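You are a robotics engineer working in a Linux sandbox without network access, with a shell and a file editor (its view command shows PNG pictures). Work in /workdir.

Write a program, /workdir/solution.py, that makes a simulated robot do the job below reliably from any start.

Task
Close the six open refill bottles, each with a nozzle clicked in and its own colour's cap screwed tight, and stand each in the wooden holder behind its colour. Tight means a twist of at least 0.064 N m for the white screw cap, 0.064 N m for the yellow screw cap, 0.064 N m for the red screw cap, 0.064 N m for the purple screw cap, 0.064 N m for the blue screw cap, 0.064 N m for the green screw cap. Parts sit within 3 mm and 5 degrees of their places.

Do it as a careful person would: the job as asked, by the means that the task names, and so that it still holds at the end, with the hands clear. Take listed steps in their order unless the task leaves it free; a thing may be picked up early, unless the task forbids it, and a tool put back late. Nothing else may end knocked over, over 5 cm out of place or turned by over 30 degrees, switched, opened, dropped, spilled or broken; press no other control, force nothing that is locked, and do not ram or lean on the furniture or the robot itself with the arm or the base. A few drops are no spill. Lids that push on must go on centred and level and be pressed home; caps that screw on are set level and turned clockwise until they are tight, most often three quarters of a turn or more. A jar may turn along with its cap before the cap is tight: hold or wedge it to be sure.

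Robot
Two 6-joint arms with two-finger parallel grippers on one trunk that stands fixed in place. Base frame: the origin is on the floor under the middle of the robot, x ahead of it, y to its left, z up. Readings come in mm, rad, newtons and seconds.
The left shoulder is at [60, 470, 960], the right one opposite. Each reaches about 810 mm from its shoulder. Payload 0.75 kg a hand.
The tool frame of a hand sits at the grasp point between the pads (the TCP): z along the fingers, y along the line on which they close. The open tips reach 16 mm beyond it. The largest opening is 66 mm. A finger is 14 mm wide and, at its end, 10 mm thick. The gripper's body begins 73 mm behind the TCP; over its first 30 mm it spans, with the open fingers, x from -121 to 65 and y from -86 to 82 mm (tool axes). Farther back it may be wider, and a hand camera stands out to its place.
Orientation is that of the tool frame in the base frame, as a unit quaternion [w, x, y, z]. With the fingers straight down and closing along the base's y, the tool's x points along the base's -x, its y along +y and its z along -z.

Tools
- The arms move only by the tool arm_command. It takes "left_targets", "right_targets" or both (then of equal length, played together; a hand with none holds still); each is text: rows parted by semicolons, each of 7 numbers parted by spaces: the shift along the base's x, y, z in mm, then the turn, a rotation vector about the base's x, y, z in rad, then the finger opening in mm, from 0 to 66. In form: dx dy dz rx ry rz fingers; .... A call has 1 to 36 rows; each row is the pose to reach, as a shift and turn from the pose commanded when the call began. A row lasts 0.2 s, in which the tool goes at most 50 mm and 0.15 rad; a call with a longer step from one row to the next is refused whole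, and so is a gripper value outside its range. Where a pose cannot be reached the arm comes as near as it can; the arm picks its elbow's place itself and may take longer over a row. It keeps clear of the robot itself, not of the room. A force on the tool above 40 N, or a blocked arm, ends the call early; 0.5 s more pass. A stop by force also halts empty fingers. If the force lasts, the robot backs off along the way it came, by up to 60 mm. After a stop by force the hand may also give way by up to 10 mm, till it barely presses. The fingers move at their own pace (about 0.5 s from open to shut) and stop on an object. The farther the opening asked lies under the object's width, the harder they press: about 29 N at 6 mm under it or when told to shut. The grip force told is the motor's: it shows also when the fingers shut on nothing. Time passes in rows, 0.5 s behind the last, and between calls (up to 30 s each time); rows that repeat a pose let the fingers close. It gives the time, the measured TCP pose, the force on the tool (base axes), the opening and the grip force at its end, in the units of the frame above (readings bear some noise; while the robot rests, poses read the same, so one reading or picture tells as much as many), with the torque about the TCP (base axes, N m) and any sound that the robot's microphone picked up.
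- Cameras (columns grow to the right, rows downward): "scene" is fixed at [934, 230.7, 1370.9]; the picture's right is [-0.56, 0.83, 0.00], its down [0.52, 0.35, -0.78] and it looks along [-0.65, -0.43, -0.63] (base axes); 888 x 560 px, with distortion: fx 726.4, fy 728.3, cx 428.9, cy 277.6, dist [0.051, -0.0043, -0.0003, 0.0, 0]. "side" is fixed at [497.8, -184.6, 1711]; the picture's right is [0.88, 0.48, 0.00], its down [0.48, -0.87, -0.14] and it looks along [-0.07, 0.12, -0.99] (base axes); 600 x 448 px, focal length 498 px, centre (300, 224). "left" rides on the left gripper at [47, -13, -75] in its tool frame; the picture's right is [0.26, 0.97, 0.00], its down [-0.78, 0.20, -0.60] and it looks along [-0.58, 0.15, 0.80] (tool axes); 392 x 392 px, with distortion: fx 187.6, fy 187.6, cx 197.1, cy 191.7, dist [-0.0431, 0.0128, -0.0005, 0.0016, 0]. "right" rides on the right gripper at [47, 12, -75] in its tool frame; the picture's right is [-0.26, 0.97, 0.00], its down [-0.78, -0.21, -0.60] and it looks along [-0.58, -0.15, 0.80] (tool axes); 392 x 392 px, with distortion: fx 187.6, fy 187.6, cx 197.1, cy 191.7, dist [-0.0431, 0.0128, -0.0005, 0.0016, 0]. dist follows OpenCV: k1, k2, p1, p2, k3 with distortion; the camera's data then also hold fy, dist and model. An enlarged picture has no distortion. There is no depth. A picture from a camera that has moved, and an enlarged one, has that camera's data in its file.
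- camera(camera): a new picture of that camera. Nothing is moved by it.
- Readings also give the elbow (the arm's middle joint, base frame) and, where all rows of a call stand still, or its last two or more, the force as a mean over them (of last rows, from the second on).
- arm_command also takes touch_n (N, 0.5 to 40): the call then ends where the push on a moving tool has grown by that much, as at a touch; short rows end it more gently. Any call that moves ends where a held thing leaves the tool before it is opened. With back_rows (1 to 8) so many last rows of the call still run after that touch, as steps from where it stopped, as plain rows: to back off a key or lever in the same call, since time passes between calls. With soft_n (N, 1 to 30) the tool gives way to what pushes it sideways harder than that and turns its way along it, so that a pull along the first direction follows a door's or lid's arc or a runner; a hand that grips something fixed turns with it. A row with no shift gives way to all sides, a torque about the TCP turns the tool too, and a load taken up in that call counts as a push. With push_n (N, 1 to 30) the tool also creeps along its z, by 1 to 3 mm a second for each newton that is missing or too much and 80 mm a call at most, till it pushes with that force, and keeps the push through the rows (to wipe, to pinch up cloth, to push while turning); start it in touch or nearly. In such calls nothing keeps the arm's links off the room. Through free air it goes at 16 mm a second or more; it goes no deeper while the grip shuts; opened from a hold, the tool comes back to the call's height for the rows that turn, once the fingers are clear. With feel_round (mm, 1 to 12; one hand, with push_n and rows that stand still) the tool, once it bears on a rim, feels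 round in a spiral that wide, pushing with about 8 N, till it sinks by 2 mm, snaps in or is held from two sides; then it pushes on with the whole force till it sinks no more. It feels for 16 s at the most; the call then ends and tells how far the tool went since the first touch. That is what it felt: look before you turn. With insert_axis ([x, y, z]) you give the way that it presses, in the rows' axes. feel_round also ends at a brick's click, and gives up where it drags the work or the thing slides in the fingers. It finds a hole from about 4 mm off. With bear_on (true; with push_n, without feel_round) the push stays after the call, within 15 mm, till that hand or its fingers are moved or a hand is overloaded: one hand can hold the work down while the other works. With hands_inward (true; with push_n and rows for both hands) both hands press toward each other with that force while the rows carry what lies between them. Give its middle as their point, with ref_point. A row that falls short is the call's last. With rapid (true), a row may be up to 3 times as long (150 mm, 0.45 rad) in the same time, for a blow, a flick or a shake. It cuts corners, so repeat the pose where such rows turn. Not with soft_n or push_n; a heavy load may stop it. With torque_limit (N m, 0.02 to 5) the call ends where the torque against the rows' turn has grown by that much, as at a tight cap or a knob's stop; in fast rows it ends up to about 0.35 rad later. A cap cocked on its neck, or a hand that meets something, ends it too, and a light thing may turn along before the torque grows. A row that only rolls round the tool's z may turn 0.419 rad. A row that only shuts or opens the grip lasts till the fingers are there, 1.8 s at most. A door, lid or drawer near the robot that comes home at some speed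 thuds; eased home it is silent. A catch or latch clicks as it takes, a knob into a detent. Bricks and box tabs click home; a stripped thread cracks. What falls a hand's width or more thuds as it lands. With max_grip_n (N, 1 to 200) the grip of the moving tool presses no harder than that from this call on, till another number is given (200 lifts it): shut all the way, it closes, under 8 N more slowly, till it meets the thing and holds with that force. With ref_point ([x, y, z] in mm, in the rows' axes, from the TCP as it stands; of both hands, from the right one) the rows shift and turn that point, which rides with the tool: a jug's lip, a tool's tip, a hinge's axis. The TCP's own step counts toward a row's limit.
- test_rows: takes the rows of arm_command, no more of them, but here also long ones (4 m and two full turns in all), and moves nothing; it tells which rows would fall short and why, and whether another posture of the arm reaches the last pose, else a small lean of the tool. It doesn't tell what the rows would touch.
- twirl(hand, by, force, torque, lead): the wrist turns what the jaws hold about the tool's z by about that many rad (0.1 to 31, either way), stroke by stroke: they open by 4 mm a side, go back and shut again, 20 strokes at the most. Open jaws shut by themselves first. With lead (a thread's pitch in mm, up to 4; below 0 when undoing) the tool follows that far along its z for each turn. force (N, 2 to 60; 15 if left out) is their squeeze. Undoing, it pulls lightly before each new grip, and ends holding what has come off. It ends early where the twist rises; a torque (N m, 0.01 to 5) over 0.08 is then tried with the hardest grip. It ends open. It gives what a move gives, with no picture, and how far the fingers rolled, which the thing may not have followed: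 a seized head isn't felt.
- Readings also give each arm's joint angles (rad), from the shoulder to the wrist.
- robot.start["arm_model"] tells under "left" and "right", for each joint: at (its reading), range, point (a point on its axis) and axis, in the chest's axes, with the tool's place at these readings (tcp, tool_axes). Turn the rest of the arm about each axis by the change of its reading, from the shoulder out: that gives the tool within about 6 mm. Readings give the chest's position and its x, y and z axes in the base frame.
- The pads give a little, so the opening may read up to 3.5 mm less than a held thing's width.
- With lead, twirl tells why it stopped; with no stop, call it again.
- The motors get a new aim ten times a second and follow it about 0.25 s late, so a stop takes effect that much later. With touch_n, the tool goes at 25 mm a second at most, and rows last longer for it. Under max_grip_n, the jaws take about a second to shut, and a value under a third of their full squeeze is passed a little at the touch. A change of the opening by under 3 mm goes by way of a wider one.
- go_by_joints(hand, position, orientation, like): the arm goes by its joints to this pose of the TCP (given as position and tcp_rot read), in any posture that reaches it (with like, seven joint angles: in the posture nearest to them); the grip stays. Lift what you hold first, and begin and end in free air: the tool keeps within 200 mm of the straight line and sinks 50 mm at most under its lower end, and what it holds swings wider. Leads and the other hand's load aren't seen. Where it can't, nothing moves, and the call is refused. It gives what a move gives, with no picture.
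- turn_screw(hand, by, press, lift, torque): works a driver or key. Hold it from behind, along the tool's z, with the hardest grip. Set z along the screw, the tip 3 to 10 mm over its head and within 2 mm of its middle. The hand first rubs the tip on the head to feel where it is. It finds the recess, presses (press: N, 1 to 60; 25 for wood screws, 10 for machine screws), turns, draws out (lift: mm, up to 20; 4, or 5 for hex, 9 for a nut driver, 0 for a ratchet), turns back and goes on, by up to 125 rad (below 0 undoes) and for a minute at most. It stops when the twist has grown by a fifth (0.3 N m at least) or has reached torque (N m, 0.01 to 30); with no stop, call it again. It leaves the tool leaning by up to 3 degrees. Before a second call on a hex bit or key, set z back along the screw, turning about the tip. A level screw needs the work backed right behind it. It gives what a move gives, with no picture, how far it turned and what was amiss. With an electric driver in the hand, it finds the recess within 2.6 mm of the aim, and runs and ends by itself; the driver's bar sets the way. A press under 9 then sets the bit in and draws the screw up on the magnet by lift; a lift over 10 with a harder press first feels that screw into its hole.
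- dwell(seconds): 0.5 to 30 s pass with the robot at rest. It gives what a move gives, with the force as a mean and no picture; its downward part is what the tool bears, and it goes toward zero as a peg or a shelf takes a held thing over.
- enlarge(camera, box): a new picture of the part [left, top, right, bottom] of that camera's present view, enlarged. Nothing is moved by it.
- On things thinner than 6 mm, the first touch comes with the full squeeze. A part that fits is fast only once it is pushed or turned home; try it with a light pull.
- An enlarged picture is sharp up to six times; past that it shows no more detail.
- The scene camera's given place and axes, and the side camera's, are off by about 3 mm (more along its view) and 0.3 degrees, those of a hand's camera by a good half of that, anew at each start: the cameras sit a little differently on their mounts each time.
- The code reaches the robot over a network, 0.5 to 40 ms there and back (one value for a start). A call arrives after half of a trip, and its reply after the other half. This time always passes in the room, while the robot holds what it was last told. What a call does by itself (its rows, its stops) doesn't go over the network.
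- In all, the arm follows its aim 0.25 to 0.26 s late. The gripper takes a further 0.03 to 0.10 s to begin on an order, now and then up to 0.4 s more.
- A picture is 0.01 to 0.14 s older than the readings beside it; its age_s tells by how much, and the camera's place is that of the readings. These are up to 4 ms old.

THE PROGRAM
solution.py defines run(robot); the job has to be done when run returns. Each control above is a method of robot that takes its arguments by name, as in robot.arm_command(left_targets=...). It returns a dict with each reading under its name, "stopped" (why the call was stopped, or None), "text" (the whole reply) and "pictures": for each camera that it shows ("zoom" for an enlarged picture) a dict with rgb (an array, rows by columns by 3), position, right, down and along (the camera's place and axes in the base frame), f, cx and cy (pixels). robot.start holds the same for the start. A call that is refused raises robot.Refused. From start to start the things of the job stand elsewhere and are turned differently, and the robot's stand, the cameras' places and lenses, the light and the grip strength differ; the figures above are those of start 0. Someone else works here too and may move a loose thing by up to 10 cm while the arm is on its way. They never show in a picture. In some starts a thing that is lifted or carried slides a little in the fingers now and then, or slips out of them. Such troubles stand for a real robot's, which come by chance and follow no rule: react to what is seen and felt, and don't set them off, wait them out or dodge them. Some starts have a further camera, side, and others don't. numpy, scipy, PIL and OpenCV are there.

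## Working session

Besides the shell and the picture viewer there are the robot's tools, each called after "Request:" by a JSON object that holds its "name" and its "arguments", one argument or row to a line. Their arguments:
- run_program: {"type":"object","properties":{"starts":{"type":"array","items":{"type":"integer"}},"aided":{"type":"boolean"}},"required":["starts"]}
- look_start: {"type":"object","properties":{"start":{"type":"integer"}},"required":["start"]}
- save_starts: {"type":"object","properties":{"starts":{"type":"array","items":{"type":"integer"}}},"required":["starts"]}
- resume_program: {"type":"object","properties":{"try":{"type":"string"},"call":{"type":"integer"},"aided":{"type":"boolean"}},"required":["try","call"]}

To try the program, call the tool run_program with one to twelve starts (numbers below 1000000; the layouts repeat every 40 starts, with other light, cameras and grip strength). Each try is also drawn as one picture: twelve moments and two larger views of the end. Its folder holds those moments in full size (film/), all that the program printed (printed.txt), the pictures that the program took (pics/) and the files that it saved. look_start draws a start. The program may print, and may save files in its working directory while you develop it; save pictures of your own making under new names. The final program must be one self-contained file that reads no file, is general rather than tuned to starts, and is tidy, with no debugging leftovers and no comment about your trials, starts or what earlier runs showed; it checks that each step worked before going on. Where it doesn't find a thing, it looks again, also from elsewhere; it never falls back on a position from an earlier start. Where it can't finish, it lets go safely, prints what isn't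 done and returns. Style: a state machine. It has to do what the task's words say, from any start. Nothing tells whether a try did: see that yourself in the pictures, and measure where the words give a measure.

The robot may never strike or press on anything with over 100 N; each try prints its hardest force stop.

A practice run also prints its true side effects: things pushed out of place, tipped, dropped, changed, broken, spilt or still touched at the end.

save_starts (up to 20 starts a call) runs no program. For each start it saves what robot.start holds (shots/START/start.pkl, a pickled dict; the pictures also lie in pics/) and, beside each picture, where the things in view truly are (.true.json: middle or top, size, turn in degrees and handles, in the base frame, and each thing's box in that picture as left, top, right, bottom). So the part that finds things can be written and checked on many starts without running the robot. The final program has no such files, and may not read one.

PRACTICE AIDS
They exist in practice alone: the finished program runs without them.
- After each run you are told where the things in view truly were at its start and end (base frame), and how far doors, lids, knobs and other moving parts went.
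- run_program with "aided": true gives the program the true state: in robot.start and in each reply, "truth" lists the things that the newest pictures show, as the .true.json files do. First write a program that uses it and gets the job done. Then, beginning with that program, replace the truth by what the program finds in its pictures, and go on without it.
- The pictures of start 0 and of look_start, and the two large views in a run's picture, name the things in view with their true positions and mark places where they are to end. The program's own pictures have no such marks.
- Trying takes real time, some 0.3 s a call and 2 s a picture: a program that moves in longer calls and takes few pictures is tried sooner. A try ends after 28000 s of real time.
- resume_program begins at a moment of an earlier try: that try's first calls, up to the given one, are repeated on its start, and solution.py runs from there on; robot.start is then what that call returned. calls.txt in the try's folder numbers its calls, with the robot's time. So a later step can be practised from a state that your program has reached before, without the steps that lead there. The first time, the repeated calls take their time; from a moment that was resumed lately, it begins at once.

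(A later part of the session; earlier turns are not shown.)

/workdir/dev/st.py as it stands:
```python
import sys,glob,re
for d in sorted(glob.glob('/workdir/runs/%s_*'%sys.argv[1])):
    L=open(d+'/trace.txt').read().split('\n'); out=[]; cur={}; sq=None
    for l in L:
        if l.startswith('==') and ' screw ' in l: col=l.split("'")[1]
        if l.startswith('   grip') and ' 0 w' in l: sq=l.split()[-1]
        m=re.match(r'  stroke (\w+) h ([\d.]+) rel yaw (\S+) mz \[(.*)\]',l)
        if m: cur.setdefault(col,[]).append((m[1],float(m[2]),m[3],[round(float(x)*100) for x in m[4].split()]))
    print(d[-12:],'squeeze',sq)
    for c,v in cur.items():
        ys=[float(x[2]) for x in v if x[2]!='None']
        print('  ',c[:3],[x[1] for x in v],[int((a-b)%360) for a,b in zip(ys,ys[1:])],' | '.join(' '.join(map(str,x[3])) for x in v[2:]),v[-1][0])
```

Request:
{"name": "run_program", "arguments": {
  "starts": [146,147,150,176,178,181,185,192,196,162,166,169],
  "aided": true
}}

```text
start 146: the program ran to its end; ended at 1626 s after 1296 calls; force stops 0; side effects: none; picture: runs/044_start146/film.png
truly, at the start (base frame, mm): wooden bottle holder middle [542.0, -73.0, 762.0], turned -90.0 degrees; white refill bottle middle [481.0, -191.0, 785.0], turned -79.0 degrees; yellow refill bottle middle [454.0, 29.0, 785.0], turned -85.0 degrees; red refill bottle middle [445.0, -300.0, 785.0], turned -112.0 degrees; purple refill bottle middle [435.0, -58.0, 785.0], turned 122.0 degrees; blue refill bottle middle [453.0, -241.0, 785.0], turned -103.0 degrees; green refill bottle middle [433.0, -133.0, 785.0], turned -75.0 degrees; dropper nozzle middle [508.0, -267.0, 770.0], turned -96.0 degrees; white screw cap middle [383.0, -42.0,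 770.0], turned -79.0 degrees; dropper nozzle middle [504.0, -301.0, 770.0], turned -96.0 degrees; yellow screw cap middle [375.0, -249.0, 770.0], turned -122.0 degrees; dropper nozzle middle [501.0, -335.0, 770.0], turned -96.0 degrees; red screw cap middle [388.0, 38.0, 770.0], turned -75.0 degrees; dropper nozzle middle [542.0, -270.0, 770.0], turned -96.0 degrees; purple screw cap middle [388.0, -335.0, 770.0], turned -117.0 degrees; dropper nozzle middle [538.0, -304.0, 770.0], turned -96.0 degrees
truly, at the end (base frame, mm): wooden bottle holder middle [543.0, -72.0, 762.0], turned -90.0 degrees; white refill bottle middle [549.0, 40.0, 791.0], turned 70.0 degrees; yellow refill bottle middle [549.0, -4.0, 791.0], turned 113.0 degrees; red refill bottle middle [549.0, -49.0, 791.0], turned -127.0 degrees; purple refill bottle middle [549.0, -94.0, 791.0], turned 82.0 degrees; blue refill bottle middle [549.0, -140.0, 791.0], turned -116.0 degrees; green refill bottle middle [549.0, -185.0, 791.0], turned -114.0 degrees; dropper nozzle middle [549.0, 40.0, 833.0], turned 39.0 degrees; white screw cap middle [549.0, 40.0, 832.0], turned 35.0 degrees; dropper nozzle middle [549.0, -49.0, 833.0], turned -109.0 degrees; yellow screw cap middle [549.0, -4.0, 832.0], turned 123.0 degrees; dropper nozzle middle [549.0, -4.0, 833.0], turned 137.0 degrees; red screw cap middle [549.0, -49.0, 832.0], turned -151.0 degrees; dropper nozzle middle [550.0, -140.0, 834.0], turned -59.0 degrees; purple screw cap middle [549.0, -94.0, 832.0], turned -168.0 degrees; dropper nozzle middle [549.0, -94.0, 833.0], turned -93.0 degrees

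start 147: the program ran to its end; ended at 1556 s after 1238 calls; force stops 0; side effects: none; picture: runs/044_start147/film.png
truly, at the start (base frame, mm): wooden bottle holder middle [426.0, 58.0, 762.0], turned -90.0 degrees; white refill bottle middle [351.0, -41.0, 785.0], turned -170.0 degrees; yellow refill bottle middle [359.0, 156.0, 785.0], turned -61.0 degrees; red refill bottle middle [357.0, -209.0, 785.0], turned -12.0 degrees; purple refill bottle middle [355.0, 89.0, 785.0], turned -83.0 degrees; blue refill bottle middle [350.0, -116.0, 785.0], turned -119.0 degrees; green refill bottle middle [355.0, 22.0, 785.0], turned -90.0 degrees; dropper nozzle middle [408.0, -151.0, 770.0], turned -88.0 degrees; white screw cap middle [278.0, 106.0, 770.0], turned 168.0 degrees; dropper nozzle middle [409.0, -185.0, 770.0], turned -88.0 degrees; yellow screw cap middle [273.0, -108.0, 770.0], turned -78.0 degrees; dropper nozzle middle [410.0, -219.0, 770.0], turned -88.0 degrees; red screw cap middle [370.0, 275.0, 770.0], turned -55.0 degrees; dropper nozzle middle [442.0, -150.0, 770.0], turned -88.0 degrees; purple screw cap middle [258.0, -178.0, 770.0], turned -72.0 degrees; dropper nozzle middle [443.0, -184.0, 770.0], turned -88.0 degrees
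truly, at the end (base frame, mm): wooden bottle holder middle [426.0, 58.0, 762.0], turned -90.0 degrees; white refill bottle middle [433.0, 170.0, 791.0], turned 66.0 degrees; yellow refill bottle middle [433.0, 125.0, 791.0], turned 152.0 degrees; red refill bottle middle [432.0, 80.0, 791.0], turned -117.0 degrees; purple refill bottle middle [433.0, 35.0, 791.0], turned 154.0 degrees; blue refill bottle middle [432.0, -8.0, 791.0], turned 15.0 degrees; green refill bottle middle [432.0, -54.0, 791.0], turned 169.0 degrees; white screw cap middle [433.0, 170.0, 832.0], turned 151.0 degrees; dropper nozzle middle [432.0, -54.0, 834.0], turned 172.0 degrees; yellow screw cap middle [433.0, 125.0, 832.0], turned 75.0 degrees; dropper nozzle middle [433.0, 35.0, 833.0], turned 137.0 degrees; red screw cap middle [432.0, 80.0, 832.0], turned 177.0 degrees; dropper nozzle middle [432.0, 80.0, 834.0], turned 132.0 degrees; purple screw cap middle [433.0, 35.0, 832.0], turned 81.0 degrees; dropper nozzle middle [433.0, 125.0, 833.0], turned 91.0 degrees; blue screw cap middle [432.0, -8.0, 832.0], turned -159.0 degrees

start 150: the program ran to its end; ended at 1959 s after 1610 calls; force stops 0; side effects: none; picture: runs/044_start150/film.png
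truly, at the start (base frame, mm): wooden bottle holder middle [577.0, 67.0, 762.0], turned -86.0 degrees; white refill bottle middle [471.0, -24.0, 785.0], turned 106.0 degrees; yellow refill bottle middle [511.0, 203.0, 785.0], turned -87.0 degrees; red refill bottle middle [491.0, -168.0, 785.0], turned -125.0 degrees; purple refill bottle middle [497.0, 114.0, 785.0], turned -85.0 degrees; blue refill bottle middle [493.0, -76.0, 785.0], turned -106.0 degrees; green refill bottle middle [503.0, 26.0, 785.0], turned -87.0 degrees; dropper nozzle middle [553.0, -124.0, 770.0], turned -90.0 degrees; white screw cap middle [500.0, 159.0, 770.0], turned -95.0 degrees; dropper nozzle middle [553.0, -158.0, 770.0], turned -90.0 degrees; yellow screw cap middle [440.0, -103.0, 770.0], turned 45.0 degrees; dropper nozzle middle [553.0, -192.0, 770.0], turned -90.0 degrees; red screw cap middle [415.0, 120.0, 770.0], turned 135.0 degrees; dropper nozzle middle [587.0, -124.0, 770.0], turned -90.0 degrees; purple screw cap middle [413.0, -191.0, 770.0], turned -82.0 degrees; dropper nozzle middle [587.0, -158.0, 770.0], turned -90.0 degrees
truly, at the end (base frame, mm): wooden bottle holder middle [578.0, 67.0, 762.0], turned -86.0 degrees; white refill bottle middle [576.0, 180.0, 791.0], turned -75.0 degrees; yellow refill bottle middle [579.0, 135.0, 791.0], turned 48.0 degrees; red refill bottle middle [582.0, 90.0, 791.0], turned 16.0 degrees; purple refill bottle middle [586.0, 45.0, 791.0], turned 50.0 degrees; blue refill bottle middle [589.0, 1.0, 791.0], turned 98.0 degrees; green refill bottle middle [591.0, -45.0, 791.0], turned -141.0 degrees; dropper nozzle middle [579.0, 135.0, 833.0], turned -17.0 degrees; white screw cap middle [576.0, 180.0, 832.0], turned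 77.0 degrees; dropper nozzle middle [591.0, -45.0, 833.0], turned 179.0 degrees; yellow screw cap middle [579.0, 135.0, 832.0], turned -86.0 degrees; dropper nozzle middle [589.0, 1.0, 833.0], turned 122.0 degrees; red screw cap middle [582.0, 90.0, 832.0], turned 13.0 degrees; dropper nozzle middle [576.0, 180.0, 833.0], turned 116.0 degrees; purple screw cap middle [586.0, 45.0, 832.0], turned 3.0 degrees; dropper nozzle middle [586.0, 45.0, 833.0], turned 21.0 degrees
921 Trouble: the white cap is no longer where it was.

start 176: the program ran to its end; ended at 1829 s after 1385 calls; force stops 0; side effects: none; picture: runs/044_start176/film.png
truly, at the start (base frame, mm): wooden bottle holder middle [484.0, -39.0, 762.0], turned -91.0 degrees; white refill bottle middle [421.0, -116.0, 785.0], turned -88.0 degrees; yellow refill bottle middle [395.0, 100.0, 785.0], turned -52.0 degrees; red refill bottle middle [378.0, -260.0, 785.0], turned -95.0 degrees; purple refill bottle middle [410.0, 29.0, 785.0], turned 27.0 degrees; blue refill bottle middle [406.0, -177.0, 785.0], turned -80.0 degrees; green refill bottle middle [408.0, -39.0, 785.0], turned -45.0 degrees; dropper nozzle middle [451.0, -221.0, 770.0], turned -85.0 degrees; white screw cap middle [305.0, -10.0, 770.0], turned -104.0 degrees; dropper nozzle middle [455.0, -255.0, 770.0], turned -85.0 degrees; yellow screw cap middle [320.0, -217.0, 770.0], turned -93.0 degrees; dropper nozzle middle [412.0, -293.0, 756.0], turned -44.0 degrees; red screw cap middle [327.0, 108.0, 770.0], turned -178.0 degrees; dropper nozzle middle [485.0, -218.0, 770.0], turned -85.0 degrees; purple screw cap middle [399.0, -312.0, 770.0], turned -81.0 degrees; dropper nozzle middle [488.0, -252.0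, 770.0], turned -85.0 degrees
truly, at the end (base frame, mm): wooden bottle holder middle [484.0, -38.0, 762.0], turned -91.0 degrees; white refill bottle middle [492.0, 74.0, 791.0], turned 83.0 degrees; yellow refill bottle middle [491.0, 28.0, 791.0], turned 75.0 degrees; red refill bottle middle [491.0, -15.0, 791.0], turned 94.0 degrees; purple refill bottle middle [490.0, -60.0, 791.0], turned -60.0 degrees; blue refill bottle middle [490.0, -105.0, 791.0], turned 111.0 degrees; green refill bottle middle [490.0, -151.0, 791.0], turned -164.0 degrees; dropper nozzle middle [490.0, -61.0, 834.0], turned 177.0 degrees; white screw cap middle [492.0, 74.0, 832.0], turned -30.0 degrees; dropper nozzle middle [492.0, 74.0, 834.0], turned 76.0 degrees; yellow screw cap middle [491.0, 28.0, 832.0], turned -2.0 degrees; dropper nozzle middle [490.0, -151.0, 834.0], turned -165.0 degrees; red screw cap middle [491.0, -15.0, 832.0], turned 36.0 degrees; dropper nozzle middle [491.0, -15.0, 833.0], turned 116.0 degrees; purple screw cap middle [490.0, -60.0, 832.0], turned 167.0 degrees; dropper nozzle middle [491.0, 28.0, 833.0], turned -18.0 degrees
46 Trouble: the nozzle is no longer where it was.
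244 Trouble: there is no way to carry the nozzle to its place.
307 Trouble: there is no way to carry the nozzle to its place.
436 Trouble: there is no way to carry the nozzle to its place.
502 Trouble: there is no way to carry the nozzle to its place.
617 Trouble: there is no way to carry the nozzle to its place.
653 Trouble: there is no way to carry the nozzle to its place.
778 Trouble: there is no way to carry the nozzle to its place.
830 Trouble: there is no way to carry the nozzle to its place.
967 Trouble: there is no way to carry the nozzle to its place.
998 Trouble: there is no way to carry the nozzle to its place.
1120 Trouble: there is no way to carry the nozzle to its place.
1121 Trouble: there is no way to carry the nozzle to its place.

start 178: the program ran to its end; ended at 1805 s after 1420 calls; force stops 0; side effects: none; picture: runs/044_start178/film.png
truly, at the start (base frame, mm): wooden bottle holder middle [427.0, 51.0, 762.0], turned -95.0 degrees; white refill bottle middle [350.0, -90.0, 785.0], turned -105.0 degrees; yellow refill bottle middle [340.0, 117.0, 785.0], turned -91.0 degrees; red refill bottle middle [352.0, -203.0, 785.0], turned -116.0 degrees; purple refill bottle middle [344.0, 63.0, 785.0], turned -84.0 degrees; blue refill bottle middle [407.0, -168.0, 785.0], turned 89.0 degrees; green refill bottle middle [351.0, -17.0, 785.0], turned -84.0 degrees; dropper nozzle middle [509.0, -47.0, 770.0], turned -101.0 degrees; white screw cap middle [296.0, 48.0, 770.0], turned -73.0 degrees; dropper nozzle middle [502.0, -80.0, 770.0], turned -101.0 degrees; yellow screw cap middle [268.0, -167.0, 770.0], turned -101.0 degrees; dropper nozzle middle [496.0, -113.0, 770.0], turned -101.0 degrees; red screw cap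 middle [259.0, 117.0, 770.0], turned -58.0 degrees; dropper nozzle middle [542.0, -53.0, 770.0], turned -101.0 degrees; purple screw cap middle [345.0, -138.0, 770.0], turned -81.0 degrees; dropper nozzle middle [536.0, -87.0, 770.0], turned -101.0 degrees
truly, at the end (base frame, mm): wooden bottle holder middle [428.0, 51.0, 762.0], turned -95.0 degrees; white refill bottle middle [443.0, 161.0, 791.0], turned 115.0 degrees; yellow refill bottle middle [440.0, 117.0, 791.0], turned -162.0 degrees; red refill bottle middle [436.0, 72.0, 791.0], turned 140.0 degrees; purple refill bottle middle [432.0, 27.0, 791.0], turned -46.0 degrees; blue refill bottle middle [427.0, -18.0, 791.0], turned -88.0 degrees; green refill bottle middle [424.0, -62.0, 791.0], turned -172.0 degrees; dropper nozzle middle [443.0, 161.0, 833.0], turned 61.0 degrees; white screw cap middle [443.0, 161.0, 832.0], turned -70.0 degrees; dropper nozzle middle [432.0, 27.0, 833.0], turned -89.0 degrees; yellow screw cap middle [440.0, 117.0, 832.0], turned 92.0 degrees; dropper nozzle middle [427.0, -18.0, 834.0], turned 80.0 degrees; red screw cap middle [436.0, 72.0, 832.0], turned 162.0 degrees; dropper nozzle middle [440.0, 117.0, 833.0], turned -118.0 degrees; purple screw cap middle [432.0, 27.0, 832.0], turned 77.0 degrees; dropper nozzle middle [424.0, -62.0, 833.0], turned 118.0 degrees

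start 181: the program ran to its end; ended at 1862 s after 1605 calls; force stops 0; side effects: none; picture: runs/044_start181/film.png
truly, at the start (base frame, mm): wooden bottle holder middle [633.0, -103.0, 762.0], turned -94.0 degrees; white refill bottle middle [540.0, -170.0, 785.0], turned 130.0 degrees; yellow refill bottle middle [623.0, 81.0, 785.0], turned -93.0 degrees; red refill bottle middle [527.0, -291.0, 785.0], turned -99.0 degrees; purple refill bottle middle [532.0, -3.0, 785.0], turned -8.0 degrees; blue refill bottle middle [541.0, -228.0, 785.0], turned -116.0 degrees; green refill bottle middle [552.0, -67.0, 785.0], turned -66.0 degrees; dropper nozzle middle [603.0, -274.0, 770.0], turned -90.0 degrees; white screw cap middle [466.0, -42.0, 770.0], turned 37.0 degrees; dropper nozzle middle [603.0, -308.0, 770.0], turned -90.0 degrees; yellow screw cap middle [463.0, -253.0, 770.0], turned -74.0 degrees; dropper nozzle middle [603.0, -342.0, 770.0], turned -90.0 degrees; red screw cap middle [457.0, 29.0, 770.0], turned 86.0 degrees; dropper nozzle middle [637.0, -274.0, 770.0], turned -90.0 degrees; purple screw cap middle [466.0, -330.0, 770.0], turned -121.0 degrees; dropper nozzle middle [637.0, -308.0, 770.0], turned -90.0 degrees
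truly, at the end (base frame, mm): wooden bottle holder middle [633.0, -103.0, 762.0], turned -93.0 degrees; white refill bottle middle [646.0, 10.0, 791.0], turned 20.0 degrees; yellow refill bottle middle [644.0, -37.0, 791.0], turned -11.0 degrees; red refill bottle middle [641.0, -80.0, 791.0], turned 55.0 degrees; purple refill bottle middle [637.0, -126.0, 791.0], turned 179.0 degrees; blue refill bottle middle [634.0, -170.0, 791.0], turned -117.0 degrees; green refill bottle middle [633.0, -215.0, 791.0], turned 163.0 degrees; dropper nozzle middle [641.0, -80.0, 833.0], turned 48.0 degrees; white screw cap middle [646.0, 10.0, 832.0], turned -84.0 degrees; dropper nozzle middle [646.0, 10.0, 833.0], turned 146.0 degrees; yellow screw cap middle [644.0, -37.0, 832.0], turned -126.0 degrees; dropper nozzle middle [634.0, -170.0, 833.0], turned -109.0 degrees; red screw cap middle [641.0, -80.0, 832.0], turned 96.0 degrees; dropper nozzle middle [644.0, -37.0, 833.0], turned -43.0 degrees; purple screw cap middle [637.0, -126.0, 832.0], turned -127.0 degrees; dropper nozzle middle [633.0, -215.0, 833.0], turned 172.0 degrees
93 Trouble: the nozzle cannot be set down there the way it is held.

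start 185: the program ran to its end; ended at 1548 s after 1298 calls; force stops 0; side effects: none; picture: runs/044_start185/film.png
truly, at the start (base frame, mm): wooden bottle holder middle [486.0, -57.0, 762.0], turned -90.0 degrees; white refill bottle middle [384.0, -169.0, 785.0], turned -77.0 degrees; yellow refill bottle middle [394.0, 26.0, 785.0], turned -92.0 degrees; red refill bottle middle [453.0, -242.0, 785.0], turned -101.0 degrees; purple refill bottle middle [415.0, -61.0, 785.0], turned 33.0 degrees; blue refill bottle middle [391.0, -251.0, 785.0], turned 170.0 degrees; green refill bottle middle [392.0, -117.0, 785.0], turned -161.0 degrees; dropper nozzle middle [561.0, -142.0, 770.0], turned -77.0 degrees; white screw cap middle [354.0, -59.0, 770.0], turned 62.0 degrees; dropper nozzle middle [569.0, -175.0, 770.0], turned -77.0 degrees; yellow screw cap middle [405.0, -337.0, 770.0], turned -69.0 degrees; dropper nozzle middle [576.0, -208.0, 770.0], turned -77.0 degrees; red screw cap middle [408.0, 107.0, 770.0], turned -106.0 degrees; dropper nozzle middle [595.0, -134.0, 770.0], turned -77.0 degrees; purple screw cap middle [359.0, -355.0, 770.0], turned -94.0 degrees; dropper nozzle middle [602.0, -168.0, 770.0], turned -77.0 degrees
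truly, at the end (base frame, mm): wooden bottle holder middle [487.0, -55.0, 762.0], turned -91.0 degrees; white refill bottle middle [496.0, 58.0, 791.0], turned 56.0 degrees; yellow refill bottle middle [494.0, 13.0, 791.0], turned -144.0 degrees; red refill bottle middle [494.0, -32.0, 791.0], turned -133.0 degrees; purple refill bottle middle [493.0, -77.0, 791.0], turned -127.0 degrees; blue refill bottle middle [492.0, -123.0, 791.0], turned -10.0 degrees; green refill bottle middle [492.0, -167.0, 791.0], turned 82.0 degrees; dropper nozzle middle [494.0, 13.0, 834.0], turned -33.0 degrees; white screw cap middle [496.0, 58.0, 832.0], turned -176.0 degrees; dropper nozzle middle [494.0, -32.0, 834.0], turned 179.0 degrees; yellow screw cap middle [494.0, 13.0, 832.0], turned -82.0 degrees; dropper nozzle middle [495.0, 58.0, 834.0], turned 56.0 degrees; red screw cap middle [494.0, -32.0, 832.0], turned 89.0 degrees; dropper nozzle middle [493.0, -78.0, 833.0], turned 15.0 degrees; purple screw cap middle [493.0, -77.0, 832.0], turned 95.0 degrees; dropper nozzle middle [492.0, -167.0, 833.0], turned 93.0 degrees

start 192: the program ran to its end; ended at 1731 s after 1406 calls; force stops 3, the hardest at 41 N; side effects: none; picture: runs/044_start192/film.png
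truly, at the start (base frame, mm): wooden bottle holder middle [524.0, -22.0, 762.0], turned -88.0 degrees; white refill bottle middle [427.0, -132.0, 785.0], turned -89.0 degrees; yellow refill bottle middle [442.0, 64.0, 785.0], turned -71.0 degrees; red refill bottle middle [440.0, -262.0, 785.0], turned -81.0 degrees; purple refill bottle middle [447.0, 1.0, 785.0], turned -87.0 degrees; blue refill bottle middle [454.0, -196.0, 785.0], turned -129.0 degrees; green refill bottle middle [458.0, -54.0, 785.0], turned -87.0 degrees; dropper nozzle middle [508.0, -231.0, 770.0], turned -94.0 degrees; white screw cap middle [376.0, 12.0, 770.0], turned 24.0 degrees; dropper nozzle middle [506.0, -265.0, 770.0], turned -94.0 degrees; yellow screw cap middle [403.0, -209.0, 770.0], turned -99.0 degrees; dropper nozzle middle [456.0, -299.0, 756.0], turned -68.0 degrees; red screw cap middle [396.0, 98.0, 770.0], turned -89.0 degrees; dropper nozzle middle [542.0, -233.0, 770.0], turned -94.0 degrees; purple screw cap middle [370.0, -266.0, 770.0], turned -98.0 degrees; dropper nozzle middle [539.0, -267.0, 770.0], turned -94.0 degrees
truly, at the end (base frame, mm): wooden bottle holder middle [524.0, -22.0, 762.0], turned -88.0 degrees; white refill bottle middle [527.0, 90.0, 791.0], turned 148.0 degrees; yellow refill bottle middle [528.0, 45.0, 791.0], turned 150.0 degrees; red refill bottle middle [530.0, 1.0, 791.0], turned -153.0 degrees; purple refill bottle middle [530.0, -45.0, 791.0], turned 172.0 degrees; blue refill bottle middle [533.0, -89.0, 791.0], turned -159.0 degrees; green refill bottle middle [533.0, -135.0, 791.0], turned -159.0 degrees; dropper nozzle middle [530.0, -45.0, 834.0], turned 174.0 degrees; white screw cap middle [527.0, 90.0, 832.0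], turned -94.0 degrees; dropper nozzle middle [530.0, 1.0, 833.0], turned -178.0 degrees; yellow screw cap middle [528.0, 45.0, 832.0], turned -153.0 degrees; dropper nozzle middle [533.0, -135.0, 833.0], turned -79.0 degrees; red screw cap middle [530.0, 1.0, 832.0], turned 138.0 degrees; dropper nozzle middle [533.0, -89.0, 833.0], turned -124.0 degrees; purple screw cap middle [530.0, -45.0, 832.0], turned -139.0 degrees; dropper nozzle middle [528.0, 45.0, 833.0], turned -65.0 degrees
252 Trouble: there is no way to carry the nozzle to its place.
286 Trouble: there is no way to carry the nozzle to its place.
431 Trouble: the fingers did not close properly on the nozzle.
445 Trouble: the fingers did not close properly on the nozzle.
462 Trouble: the fingers did not close properly on the nozzle.
469 Trouble: the nozzle is no longer where it was.

start 196: the program ran to its end; ended at 1649 s after 1303 calls; force stops 0; side effects: none; picture: runs/044_start196/film.png
truly, at the start (base frame, mm): wooden bottle holder middle [483.0, 48.0, 762.0], turned -90.0 degrees; white refill bottle middle [417.0, -88.0, 785.0], turned 77.0 degrees; yellow refill bottle middle [384.0, 119.0, 785.0], turned -66.0 degrees; red refill bottle middle [398.0, -235.0, 785.0], turned -68.0 degrees; purple refill bottle middle [414.0, 43.0, 785.0], turned -59.0 degrees; blue refill bottle middle [404.0, -165.0, 785.0], turned -112.0 degrees; green refill bottle middle [395.0, -38.0, 785.0], turned -79.0 degrees; dropper nozzle middle [453.0, -174.0, 770.0], turned -90.0 degrees; white screw cap middle [317.0, 53.0, 770.0], turned -114.0 degrees; dropper nozzle middle [453.0, -208.0, 770.0], turned -90.0 degrees; yellow screw cap middle [342.0, -136.0, 770.0], turned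 -75.0 degrees; dropper nozzle middle [453.0, -242.0, 770.0], turned -90.0 degrees; red screw cap middle [332.0, 113.0, 770.0], turned -120.0 degrees; dropper nozzle middle [487.0, -174.0, 770.0], turned -90.0 degrees; purple screw cap middle [338.0, -224.0, 770.0], turned 21.0 degrees; dropper nozzle middle [487.0, -208.0, 770.0], turned -90.0 degrees
truly, at the end (base frame, mm): wooden bottle holder middle [484.0, 48.0, 762.0], turned -90.0 degrees; white refill bottle middle [491.0, 160.0, 791.0], turned -62.0 degrees; yellow refill bottle middle [490.0, 115.0, 791.0], turned -178.0 degrees; red refill bottle middle [491.0, 70.0, 791.0], turned 86.0 degrees; purple refill bottle middle [490.0, 25.0, 791.0], turned 110.0 degrees; blue refill bottle middle [490.0, -19.0, 791.0], turned -176.0 degrees; green refill bottle middle [491.0, -64.0, 791.0], turned -67.0 degrees; dropper nozzle middle [490.0, 70.0, 834.0], turned 29.0 degrees; white screw cap middle [491.0, 160.0, 832.0], turned 130.0 degrees; dropper nozzle middle [490.0, -19.0, 834.0], turned 170.0 degrees; yellow screw cap middle [490.0, 115.0, 832.0], turned 127.0 degrees; dropper nozzle middle [491.0, -64.0, 833.0], turned -137.0 degrees; red screw cap middle [491.0, 70.0, 832.0], turned 88.0 degrees; dropper nozzle middle [490.0, 115.0, 833.0], turned 123.0 degrees; purple screw cap middle [490.0, 25.0, 832.0], turned -97.0 degrees; dropper nozzle middle [490.0, 159.0, 834.0], turned 121.0 degrees
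819 Trouble: the red cap slipped out of the fingers.

start 162: the program ran to its end; ended at 1644 s after 1385 calls; force stops 0; side effects: none; picture: runs/044_start162/film.png
truly, at the start (base frame, mm): wooden bottle holder middle [435.0, -97.0, 762.0], turned -92.0 degrees; white refill bottle middle [340.0, -162.0, 785.0], turned -101.0 degrees; yellow refill bottle middle [346.0, 0.0, 785.0], turned -85.0 degrees; red refill bottle middle [331.0, -308.0, 785.0], turned 19.0 degrees; purple refill bottle middle [371.0, -49.0, 785.0], turned -70.0 degrees; blue refill bottle middle [323.0, -237.0, 785.0], turned -82.0 degrees; green refill bottle middle [322.0, -112.0, 785.0], turned -102.0 degrees; dropper nozzle middle [403.0, -274.0, 770.0], turned -90.0 degrees; white screw cap middle [329.0, 69.0, 770.0], turned -123.0 degrees; dropper nozzle middle [403.0, -308.0, 770.0], turned -90.0 degrees; yellow screw cap middle [274.0, -241.0, 770.0], turned -93.0 degrees; dropper nozzle middle [403.0, -342.0, 770.0], turned -90.0 degrees; red screw cap middle [275.0, 39.0, 770.0], turned -98.0 degrees; dropper nozzle middle [437.0, -274.0, 770.0], turned -90.0 degrees; purple screw cap middle [356.0, -357.0, 770.0], turned -96.0 degrees; dropper nozzle middle [437.0, -308.0, 770.0], turned -90.0 degrees
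truly, at the end (base frame, mm): wooden bottle holder middle [435.0, -95.0, 762.0], turned -92.0 degrees; white refill bottle middle [445.0, 17.0, 791.0], turned -14.0 degrees; yellow refill bottle middle [444.0, -28.0, 791.0], turned -179.0 degrees; red refill bottle middle [442.0, -74.0, 791.0], turned -73.0 degrees; purple refill bottle middle [441.0, -118.0, 791.0], turned 163.0 degrees; blue refill bottle middle [439.0, -163.0, 791.0], turned -47.0 degrees; green refill bottle middle [439.0, -208.0, 791.0], turned 153.0 degrees; dropper nozzle middle [444.0, -28.0, 833.0], turned -144.0 degrees; white screw cap middle [445.0, 17.0, 832.0], turned -50.0 degrees; dropper nozzle middle [446.0, 17.0, 834.0], turned 24.0 degrees; yellow screw cap middle [444.0, -28.0, 832.0], turned -128.0 degrees; dropper nozzle middle [442.0, -74.0, 833.0], turned -158.0 degrees; red screw cap middle [442.0, -74.0, 832.0], turned -154.0 degrees; dropper nozzle middle [439.0, -208.0, 833.0], turned 33.0 degrees; purple screw cap middle [441.0, -118.0, 832.0], turned 160.0 degrees; dropper nozzle middle [439.0, -163.0, 833.0], turned 147.0 degrees

start 166: the program ran to its end; ended at 1509 s after 1280 calls; force stops 0; side effects: none; picture: runs/044_start166/film.png
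truly, at the start (base frame, mm): wooden bottle holder middle [490.0, 54.0, 762.0], turned -90.0 degrees; white refill bottle middle [406.0, -12.0, 785.0], turned -93.0 degrees; yellow refill bottle middle [388.0, 175.0, 785.0], turned -90.0 degrees; red refill bottle middle [378.0, -191.0, 785.0], turned -55.0 degrees; purple refill bottle middle [395.0, 93.0, 785.0], turned -72.0 degrees; blue refill bottle middle [405.0, -71.0, 785.0], turned -83.0 degrees; green refill bottle middle [389.0, 43.0, 785.0], turned -77.0 degrees; dropper nozzle middle [455.0, -122.0, 770.0], turned -93.0 degrees; white screw cap middle [318.0, 96.0, 770.0], turned 9.0 degrees; dropper nozzle middle [453.0, -156.0, 770.0], turned -93.0 degrees; yellow screw cap middle [395.0, -127.0, 770.0], turned -104.0 degrees; dropper nozzle middle [451.0, -189.0, 770.0], turned -93.0 degrees; red screw cap middle [313.0, 194.0, 770.0], turned -96.0 degrees; dropper nozzle middle [489.0, -124.0, 770.0], turned -93.0 degrees; purple screw cap middle [336.0, -89.0, 770.0], turned 26.0 degrees; dropper nozzle middle [487.0, -158.0, 770.0], turned -93.0 degrees
truly, at the end (base frame, mm): wooden bottle holder middle [498.0, 115.0, 762.0], turned -90.0 degrees; white refill bottle middle [503.0, 227.0, 791.0], turned 109.0 degrees; yellow refill bottle middle [504.0, 182.0, 791.0], turned 149.0 degrees; red refill bottle middle [505.0, 137.0, 791.0], turned -162.0 degrees; purple refill bottle middle [505.0, 92.0, 791.0], turned 176.0 degrees; blue refill bottle middle [505.0, 46.0, 791.0], turned -174.0 degrees; green refill bottle middle [505.0, 3.0, 791.0], turned 119.0 degrees; dropper nozzle middle [505.0, 137.0, 833.0], turned 142.0 degrees; white screw cap middle [503.0, 227.0, 832.0], turned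 -160.0 degrees; dropper nozzle middle [503.0, 226.0, 834.0], turned 116.0 degrees; yellow screw cap middle [504.0, 182.0, 832.0], turned -68.0 degrees; dropper nozzle middle [505.0, 46.0, 833.0], turned 176.0 degrees; red screw cap middle [505.0, 137.0, 832.0], turned 160.0 degrees; dropper nozzle middle [504.0, 182.0, 833.0], turned 121.0 degrees; purple screw cap middle [505.0, 92.0, 832.0], turned 83.0 degrees; dropper nozzle middle [505.0, 92.0, 834.0], turned 157.0 degrees
429 Trouble: the holder is no longer where it was.

start 169: the program ran to its end; ended at 1671 s after 1428 calls; force stops 0; side effects: none; picture: runs/044_start169/film.png
truly, at the start (base frame, mm): wooden bottle holder middle [591.0, -30.0, 762.0], turned -91.0 degrees; white refill bottle middle [479.0, -130.0, 785.0], turned -105.0 degrees; yellow refill bottle middle [501.0, 135.0, 785.0], turned -78.0 degrees; red refill bottle middle [479.0, -262.0, 785.0], turned -107.0 degrees; purple refill bottle middle [500.0, 27.0, 785.0], turned -78.0 degrees; blue refill bottle middle [476.0, -191.0, 785.0], turned -93.0 degrees; green refill bottle middle [508.0, -50.0, 785.0], turned -67.0 degrees; dropper nozzle middle [539.0, -239.0, 770.0], turned -91.0 degrees; white screw cap middle [414.0, -9.0, 770.0], turned -109.0 degrees; dropper nozzle middle [538.0, -273.0, 770.0], turned -91.0 degrees; yellow screw cap middle [416.0, -188.0, 770.0], turned -99.0 degrees; dropper nozzle middle [537.0, -307.0, 770.0], turned -91.0 degrees; red screw cap middle [437.0, 117.0, 770.0], turned -113.0 degrees; dropper nozzle middle [573.0, -240.0, 770.0], turned -91.0 degrees; purple screw cap middle [420.0, -250.0, 770.0], turned -108.0 degrees; dropper nozzle middle [572.0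, -274.0, 770.0], turned -91.0 degrees
truly, at the end (base frame, mm): wooden bottle holder middle [591.0, -30.0, 762.0], turned -91.0 degrees; white refill bottle middle [597.0, 82.0, 791.0], turned 105.0 degrees; yellow refill bottle middle [598.0, 37.0, 791.0], turned 47.0 degrees; red refill bottle middle [598.0, -7.0, 791.0], turned 113.0 degrees; purple refill bottle middle [597.0, -53.0, 791.0], turned -176.0 degrees; blue refill bottle middle [596.0, -97.0, 791.0], turned -142.0 degrees; green refill bottle middle [595.0, -143.0, 791.0], turned -92.0 degrees; dropper nozzle middle [595.0, -143.0, 833.0], turned -143.0 degrees; white screw cap middle [597.0, 82.0, 832.0], turned 89.0 degrees; dropper nozzle middle [597.0, 82.0, 833.0], turned 72.0 degrees; yellow screw cap middle [598.0, 37.0, 832.0], turned 76.0 degrees; dropper nozzle middle [598.0, 37.0, 833.0], turned -1.0 degrees; red screw cap middle [598.0, -7.0, 832.0], turned 141.0 degrees; dropper nozzle middle [598.0, -7.0, 833.0], turned 125.0 degrees; purple screw cap middle [597.0, -53.0, 832.0], turned 142.0 degrees; dropper nozzle middle [596.0, -97.0, 833.0], turned -152.0 degrees
```

```bash
cd /workdir; python3 dev/st.py 044 | cut -c1-170; cp dev/sol.py /tmp/sol_044.py
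```

```text
044_start146 squeeze 27.7
   yel [59.9, 57.63, 56.42] [297, 125] 2 2 3 6 12 14 12 13 13 True
   whi [60.23, 58.0, 56.63] [294, 129] 2 -1 3 8 8 13 16 13 14 14 True
   red [60.08, 57.63, 56.33] [289, 134] 1 1 2 6 13 18 13 16 12 True
   pur [59.48, 57.37, 56.49] [305, 114] 3 4 6 14 12 17 14 16 True
   blu [59.82, 57.49, 56.62] [] -1 3 3 6 10 18 11 13 True
   gre [60.0, 57.66, 56.4] [] -1 2 0 6 16 16 13 12 16 True
044_start147 squeeze 28.2
   blu [60.09, 57.97, 56.64] [] -1 4 -1 9 5 11 11 11 12 9 True
   pur [59.79, 57.36, 56.34] [297, 129] 5 3 5 11 11 11 14 20 True
   gre [59.48, 57.18, 56.25] [] 0 5 0 11 19 16 16 True
   red [59.41, 56.96, 56.33] [299, 119] 2 1 3 12 20 20 True
   yel [59.53, 57.25, 56.47] [298, 126] 3 4 4 8 16 18 13 True
   whi [59.54, 57.17, 56.68] [297, 126] 2 -1 0 7 11 15 11 5 True
044_start150 squeeze 23.6
   blu [59.74, 57.4, 56.42] [] 3 3 3 11 16 17 13 14 True
   gre [58.08, 56.94, 56.28] [] 2 -2 -2 8 12 14 11 11 True
   pur [59.74, 57.48, 56.59] [300, 122] 3 3 2 11 14 18 16 14 True
   red [59.48, 57.26, 56.58] [291, 133] 2 2 1 5 14 15 18 True
   yel [59.71, 57.44, 56.81] [299, 118] 1 1 -1 9 16 15 14 13 True
   whi [59.67, 57.5, 56.41] [298, 124] 0 4 2 7 8 12 15 12 True
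044_start162 squeeze 28.4
   whi [59.71, 57.42, 56.42] [299, 120] 1 -2 -3 5 9 10 5 12 12 True
   yel [59.49, 57.27, 56.39] [300, 119] 4 0 4 8 12 12 12 True
   red [59.48, 57.26, 56.5] [300, 120] -1 2 0 5 16 11 13 2 True
   pur [59.71, 57.37, 56.51] [302, 121] 3 -1 7 11 12 13 7 11 True
   blu [59.53, 57.28, 56.51, 56.43] [] -6 4 -2 4 9 9 5 6 12 10 | 6 10 10 8 11 13 True
   gre [59.79, 57.46, 56.66] [] 2 -2 1 4 9 14 14 9 True
044_start166 squeeze 30.8
   blu [59.76, 57.48, 56.48] [] 3 2 0 12 15 9 12 12 True
   pur [59.5, 57.43, 56.58] [300, 121] 0 3 2 9 10 18 18 10 True
   gre [60.21, 57.78, 55.94] [] 2 -2 -2 5 6 12 10 7 13 True
   red [60.07, 57.4, 56.52] [300, 126] 0 2 6 9 7 12 13 16 True
   yel [59.74, 57.39, 56.51] [298, 122] 5 -3 1 6 8 11 11 14 True
   whi [60.23, 57.89, 57.06] [292, 131] 2 2 0 8 5 9 11 13 12 18 True
044_start169 squeeze 33.5
   red [59.77, 57.47, 56.41] [299, 134] 2 6 4 6 15 19 17 13 True
   yel [59.76, 57.48, 56.43] [299, 123] 1 2 3 13 10 18 12 14 True
   pur [59.64, 57.41, 56.4] [297, 122] 5 0 3 11 18 19 15 20 True
   whi [59.59, 57.4, 56.12] [297, 124] 2 -2 1 9 15 15 15 15 True
   blu [59.63, 57.38, 56.28] [] 0 6 1 12 10 15 13 13 True
   gre [59.68, 57.3, 56.33] [] 5 5 4 6 14 21 15 True
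044_start176 squeeze 20.7
   red [59.67, 57.4, 56.48] [307, 112] 0 6 6 9 17 12 15 16 True
   yel [59.98, 57.52, 56.41] [297, 132] 5 5 4 11 13 17 15 15 True
   pur [59.84, 57.52, 56.66] [295, 133] 1 0 1 9 16 16 19 10 True
   whi [59.9, 57.59, 56.38] [305, 118] 0 0 1 7 12 15 15 14 18 True
   blu [59.84, 57.61, 56.46] [] 2 1 2 7 17 15 16 18 9 True
   gre [60.31, 57.95, 56.59] [] 4 2 1 7 6 14 18 18 11 16 True
044_start178 squeeze 32.7
   blu [59.78, 57.53, 56.51] [] 4 4 2 8 14 20 15 18 True
   pur [59.2, 56.95, 56.13] [301, 119] 4 2 9 8 18 13 True
   red [59.21, 56.92, 56.56] [300, 119] 2 2 8 14 13 17 True
   gre [59.78, 57.58, 56.73] [] 4 1 0 5 11 5 14 13 13 True
   yel [59.43, 57.16, 56.48] [300, 123] 0 2 4 5 17 18 11 True
   whi [59.74, 57.48, 56.6] [294, 126] 1 4 -1 12 17 17 14 16 True
044_start181 squeeze 33.1
   whi [60.26, 57.89, 56.68] [302, 117] 2 -1 2 4 8 9 11 15 14 13 True
   yel [60.03, 57.76, 56.43] [302, 120] -1 3 0 7 10 15 14 16 15 True
   red [59.77, 57.39, 56.59] [300, 121] 2 4 3 9 13 19 8 14 True
   pur [59.87, 57.58, 56.48] [297, 124] 5 0 0 9 17 13 14 13 15 True
   blu [59.67, 57.41, 56.63] [] 0 2 1 8 10 12 13 15 True
   gre [59.71, 57.34, 56.55] [] -3 -1 3 15 16 16 12 16 True
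044_start185 squeeze 32.1
   yel [59.53, 57.18, 56.36] [300, 120] 0 3 3 12 17 11 14 True
   red [60.23, 57.99, 56.37] [302, 119] 3 6 1 6 12 15 14 14 17 20 True
   whi [59.88, 57.6, 56.5] [298, 128] 3 3 2 8 20 21 19 18 16 True
   pur [59.74, 57.45, 56.65] [298, 122] 6 3 3 12 19 14 13 15 True
   blu [59.95, 57.47, 56.39] [] 0 4 6 12 16 15 12 17 True
   gre [59.57, 57.33, 56.58] [] 0 3 3 14 18 15 17 18 True
044_start192 squeeze 21.2
   red [59.73, 57.41, 56.62] [299, 125] -2 -2 4 11 17 16 20 16 True
   pur [59.45, 57.09, 56.61] [302, 116] -2 3 5 12 20 12 13 True
   yel [59.98, 57.42, 56.19] [298, 122] 4 6 -4 15 14 15 12 13 True
   blu [59.78, 57.72, 56.7] [] 1 5 4 4 14 15 14 12 19 True
   whi [59.6, 57.26, 56.66] [294, 124] 3 4 -3 11 16 13 15 True
   gre [59.6, 57.38, 54.78] [] 4 1 0 10 12 16 11 9 True
044_start196 squeeze 31.9
   blu [59.95, 57.76, 56.61] [] 4 4 1 7 17 16 21 18 23 True
   pur [59.67, 57.47, 56.24] [291, 135] 2 1 6 10 13 15 16 17 True
   gre [59.58, 57.26, 56.98] [] 2 5 4 10 14 16 19 True
   red [59.6, 57.24, 56.4] [300, 119] 6 4 4 14 12 19 21 True
   yel [59.55, 57.3, 56.34] [303, 115] 4 5 4 12 15 18 13 True
   whi [59.58, 57.41, 56.64] [300, 118] 0 4 -1 15 21 14 17 13 True
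```

```bash
cd /workdir; awk '/^== 4[0-9][0-9] /{p=1} /^== 5[3-9][0-9] /{p=0} p' runs/044_start192/trace.txt | grep -v "bear" | cut -c1-200 | head -130
```

```text
== 414 plan_nozzle ('green', 'nozzle') t=521 real=1200 cpu=171
== 414 take ('green', 'nozzle') t=521 real=1201 cpu=172
  take nozzle right at [ 466. -297.  758.] tilt 34 q [ 0.62  0.51  2.13 -1.39  0.46 -1.05] cost 2.4
    pic 417 right f188 H65~ yC70~ pC70 N92
    pic 419 scene f2047 bB86 wB73~ yC88 pC51~ N74
    pic 421 right f674 N96
   peer N:[4.3 -5.4 0.1]t98/98
   settle 422 [-0.61  1.32  0.76] [-0.06  0.15  0.12] fz 0.6
    pic 423 right f557 N94
   peer N:[4.3 -5.4 0.1]t98/98
   settle 427 [-0.25  0.02 -0.88] [ 0.03  0.13 -0.16] fz 1.2
   grip 429 0 w 30.9 4.3
   ! 430 stopped in row 1 (right hand): the force on the tool passed its limit at 40 N (the readings are from after the stop); the commanded pose is now the measured one ['stops so far: 1, the hardest
   grip 430 0 w 23.1 0.4
   ! 431 None ['stops so far: 1, the hardest at 40 N']
   grip 431 30.0 w 30.2 0.1
PRINT Trouble: the fingers did not close properly on the nozzle.
== 431 recover ('green', 'nozzle') t=542 real=1221 cpu=173
   ! 432 None ['stops so far: 1, the hardest at 40 N']
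== 432 plan_nozzle ('green', 'nozzle') t=544 real=1222 cpu=173
== 432 take ('green', 'nozzle') t=544 real=1225 cpu=174
  take nozzle right at [ 466. -297.  758.] tilt 34 q [ 0.62  0.51  2.13 -1.39  0.46 -1.05] cost 2.4
   ! 433 None ['stops so far: 1, the hardest at 40 N']
    pic 434 right f188 H67~ yC89~ pC91 N85
   ! 435 None ['stops so far: 1, the hardest at 40 N']
    pic 436 scene f2040 bB84 wB77~ yC88 pC60~ N74
   ! 437 None ['stops so far: 1, the hardest at 40 N']
    pic 438 right f680 N96
   peer N:[5.0 -5.3 -0.4]t98/98
   ! 439 None ['stops so far: 1, the hardest at 40 N']
   settle 439 [ 0.85 -0.36 -0.24] [ 0.18  0.22 -0.16] fz 1.7
    pic 440 right f554 N95
   peer N:[5.0 -5.3 -0.2]t98/98
   ! 441 None ['stops so far: 1, the hardest at 40 N']
   settle 441 [-0.21 -0.65 -1.17] [-0.18 -0.08  0.44] fz 0.8
   ! 442 None ['stops so far: 1, the hardest at 40 N']
   ! 443 None ['stops so far: 1, the hardest at 40 N']
   grip 443 0 w 26.6 3.4
   ! 444 stopped in row 1 (right hand): the force on the tool passed its limit at 41 N (the readings are from after the stop); the commanded pose is now the measured one ['stops so far: 2, the hardest
   grip 444 0 w 16.2 0.0
   ! 445 None ['stops so far: 2, the hardest at 41 N']
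   grip 445 30.0 w 30.6 0.1
PRINT Trouble: the fingers did not close properly on the nozzle.
== 445 recover ('green', 'nozzle') t=559 real=1243 cpu=176
   ! 446 None ['stops so far: 2, the hardest at 41 N']
== 446 plan_nozzle ('green', 'nozzle') t=560 real=1244 cpu=176
== 446 take ('green', 'nozzle') t=560 real=1246 cpu=176
  take nozzle right at [ 468. -293.  758.] tilt 34 q [ 0.6   0.5   2.15 -1.48  0.41 -1.04] cost 2.0
   ! 447 None ['stops so far: 2, the hardest at 41 N']
    pic 448 right f188 H72~ pC83 N89
   ! 449 None ['stops so far: 2, the hardest at 41 N']
    pic 450 scene f2037 bB82 wB72~ yC85 pC69 N73
   ! 451 None ['stops so far: 2, the hardest at 41 N']
    pic 452 right f674 N100
   peer N:[5.0 -6.2 -0.1]t98/98
   ! 453 None ['stops so far: 2, the hardest at 41 N']
   settle 453 [ 0.9  -0.37 -0.34] [-0.07 -0.17 -0.54] fz 4.6
    pic 454 right f554 N98
   peer N:[5.0 -6.2 -0.1]t98/98
   ! 455 None ['stops so far: 2, the hardest at 41 N']
   ! 456 None ['stops so far: 2, the hardest at 41 N']
   ! 457 None ['stops so far: 2, the hardest at 41 N']
   ! 458 None ['stops so far: 2, the hardest at 41 N']
   settle 458 [0.43 0.41 0.04] [-0.13 -0.08  0.12] fz -2.4
   ! 459 None ['stops so far: 2, the hardest at 41 N']
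   ! 460 None ['stops so far: 2, the hardest at 41 N']
   grip 460 0 w 27.4 4.0
   ! 461 stopped in row 1 (right hand): the force on the tool passed its limit at 41 N (the readings are from after the stop); the commanded pose is now the measured one ['stops so far: 3, the hardest
   grip 461 0 w 17.0 0.0
   ! 462 None ['stops so far: 3, the hardest at 41 N']
   grip 462 30.0 w 29.1 0.1
PRINT Trouble: the fingers did not close properly on the nozzle.
== 462 recover ('green', 'nozzle') t=578 real=1266 cpu=178
   ! 463 None ['stops so far: 3, the hardest at 41 N']
== 463 plan_nozzle ('green', 'nozzle') t=580 real=1267 cpu=178
== 463 take ('green', 'nozzle') t=580 real=1269 cpu=179
  take nozzle right at [ 470. -302.  758.] tilt 34 q [ 0.61  0.51  2.12 -1.36  0.47 -1.06] cost 2.0
   ! 464 None ['stops so far: 3, the hardest at 41 N']
    pic 465 right f188 H59~ yC84~ pC90 N0
   ! 466 None ['stops so far: 3, the hardest at 41 N']
    pic 467 scene f2037 bB83 wB73~ yC84 pC65~ N0
   ! 468 None ['stops so far: 3, the hardest at 41 N']
    pic 469 right f374 yC70~ pC92 N0
PRINT Trouble: the nozzle is no longer where it was.
== 469 recover ('green', 'nozzle') t=585 real=1282 cpu=182
== 469 search ('green', 'nozzle') t=585 real=1282 cpu=182
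   ! 470 None ['stops so far: 3, the hardest at 41 N']
    pic 471 scene f1693 H81~ gB76~ bB82 wB82 yC90 gC73~ bC71~ pC72 N0
    pic 471 scene f1693 H81~ gB76~ bB82 wB82 yC89 gC73~ bC71~ pC72 N78
   ! 472 None ['stops so far: 3, the hardest at 41 N']
    pic 473 scene f3787 N78
   ! 474 None ['stops so far: 3, the hardest at 41 N']
    pic 475 right f802 N86
   ! 476 None ['stops so far: 3, the hardest at 41 N']
    pic 478 scene f3799 N77
    pic 478 side f3693 bB93~ pC66~ N65
  world H:[4.5 -5.6 0.1]t0/0w8 rB:[5.9 -5.3 -1.4]t0/2w10 yB:[5.1 -6.0 -0.0]t0/0w9 gB:[5.1 -5.9 0.0]t0/0w8 bB:[4.4 -5.8 0.1]t0/0w7 pB:[4.6 -6.0 0.0]t0/0w8 wB:[5.0 -5.8 0.1]t0/0w9 yC:[4.5 -6.1 -0.2]t0/0
  arm left [-39.91 -12.69   7.29  75.56 -22.34  44.45] [-3.49  5.69  1.39] mount [-0.36 -1.67 -0.75]
  arm right [  2.52   0.3   -0.94  -5.79 -13.6   40.72] [-7.65  6.07 -0.77] mount [-0.7   0.51 -0.47]
== 478 plan_nozzle ('green', 'nozzle') t=607 real=1345 cpu=195
== 478 take ('green', 'nozzle') t=607 real=1347 cpu=195
  take nozzle right at [ 484. -317.  758.] tilt 26 q [ 0.53  0.53  1.98 -0.82  0.51 -1.53] cost 4.6
   ! 479 None ['stops so far: 3, the hardest at 41 N']
    pic 480 right f188 H57~ yC91~ pC73 N87
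   ! 481 None ['stops so far: 3, the hardest at 41 N']
    pic 482 scene f2007 bB82 wB90~ yC83 N76
   ! 483 None ['stops so far: 3, the hardest at 41 N']
    pic 484 right f667 N100
   peer N:[4.4 -5.9 0.2]t98/98
   ! 485 None ['stops so far: 3, the hardest at 41 N']
   settle 485 [-0.44  0.32 -0.6 ] [ 0.21 -0.04 -0.08] fz -0.1
    pic 486 right f548 N98
   peer N:[4.4 -5.9 0.2]t98/98
   settle 486 [-0.31  0.16 -0.67] [ 0.26  0.01 -0.11] fz -0.1
   ! 487 None ['stops so far: 3, the hardest at 41 N']
   ! 488 None ['stops so far: 3, the hardest at 41 N']
   grip 488 0 w 22.7 3.7
   ! 489 None ['stops so far: 3, the hardest at 41 N']
   grip 489 0 w 10.9 21.0
== 489 deliver ('green', 'nozzle') t=625 real=1364 cpu=197
  put nozzle to green bottle [453. -48. 812.]
   ! 490 None ['stops so far: 3, the hardest at 41 N']
    pic 491 right f421 N40
    pic 491 right f421 N27
   ! 492 None ['stops so far: 3, the hardest at 41 N']
    pic 493 right f188 H12~ rB72~ N0
    pic 493 right f188 H12~ rB69~ N51
   ! 494 None ['stops so far: 3, the hardest at 41 N']
    pic 495 scene f2056 H82 rB47 yB89 gB75 bB82 pB62 wB84 yC84 gC92 bC88 wC76 N51~
   ! 496 None ['stops so far: 3, the hardest at 41 N']
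```

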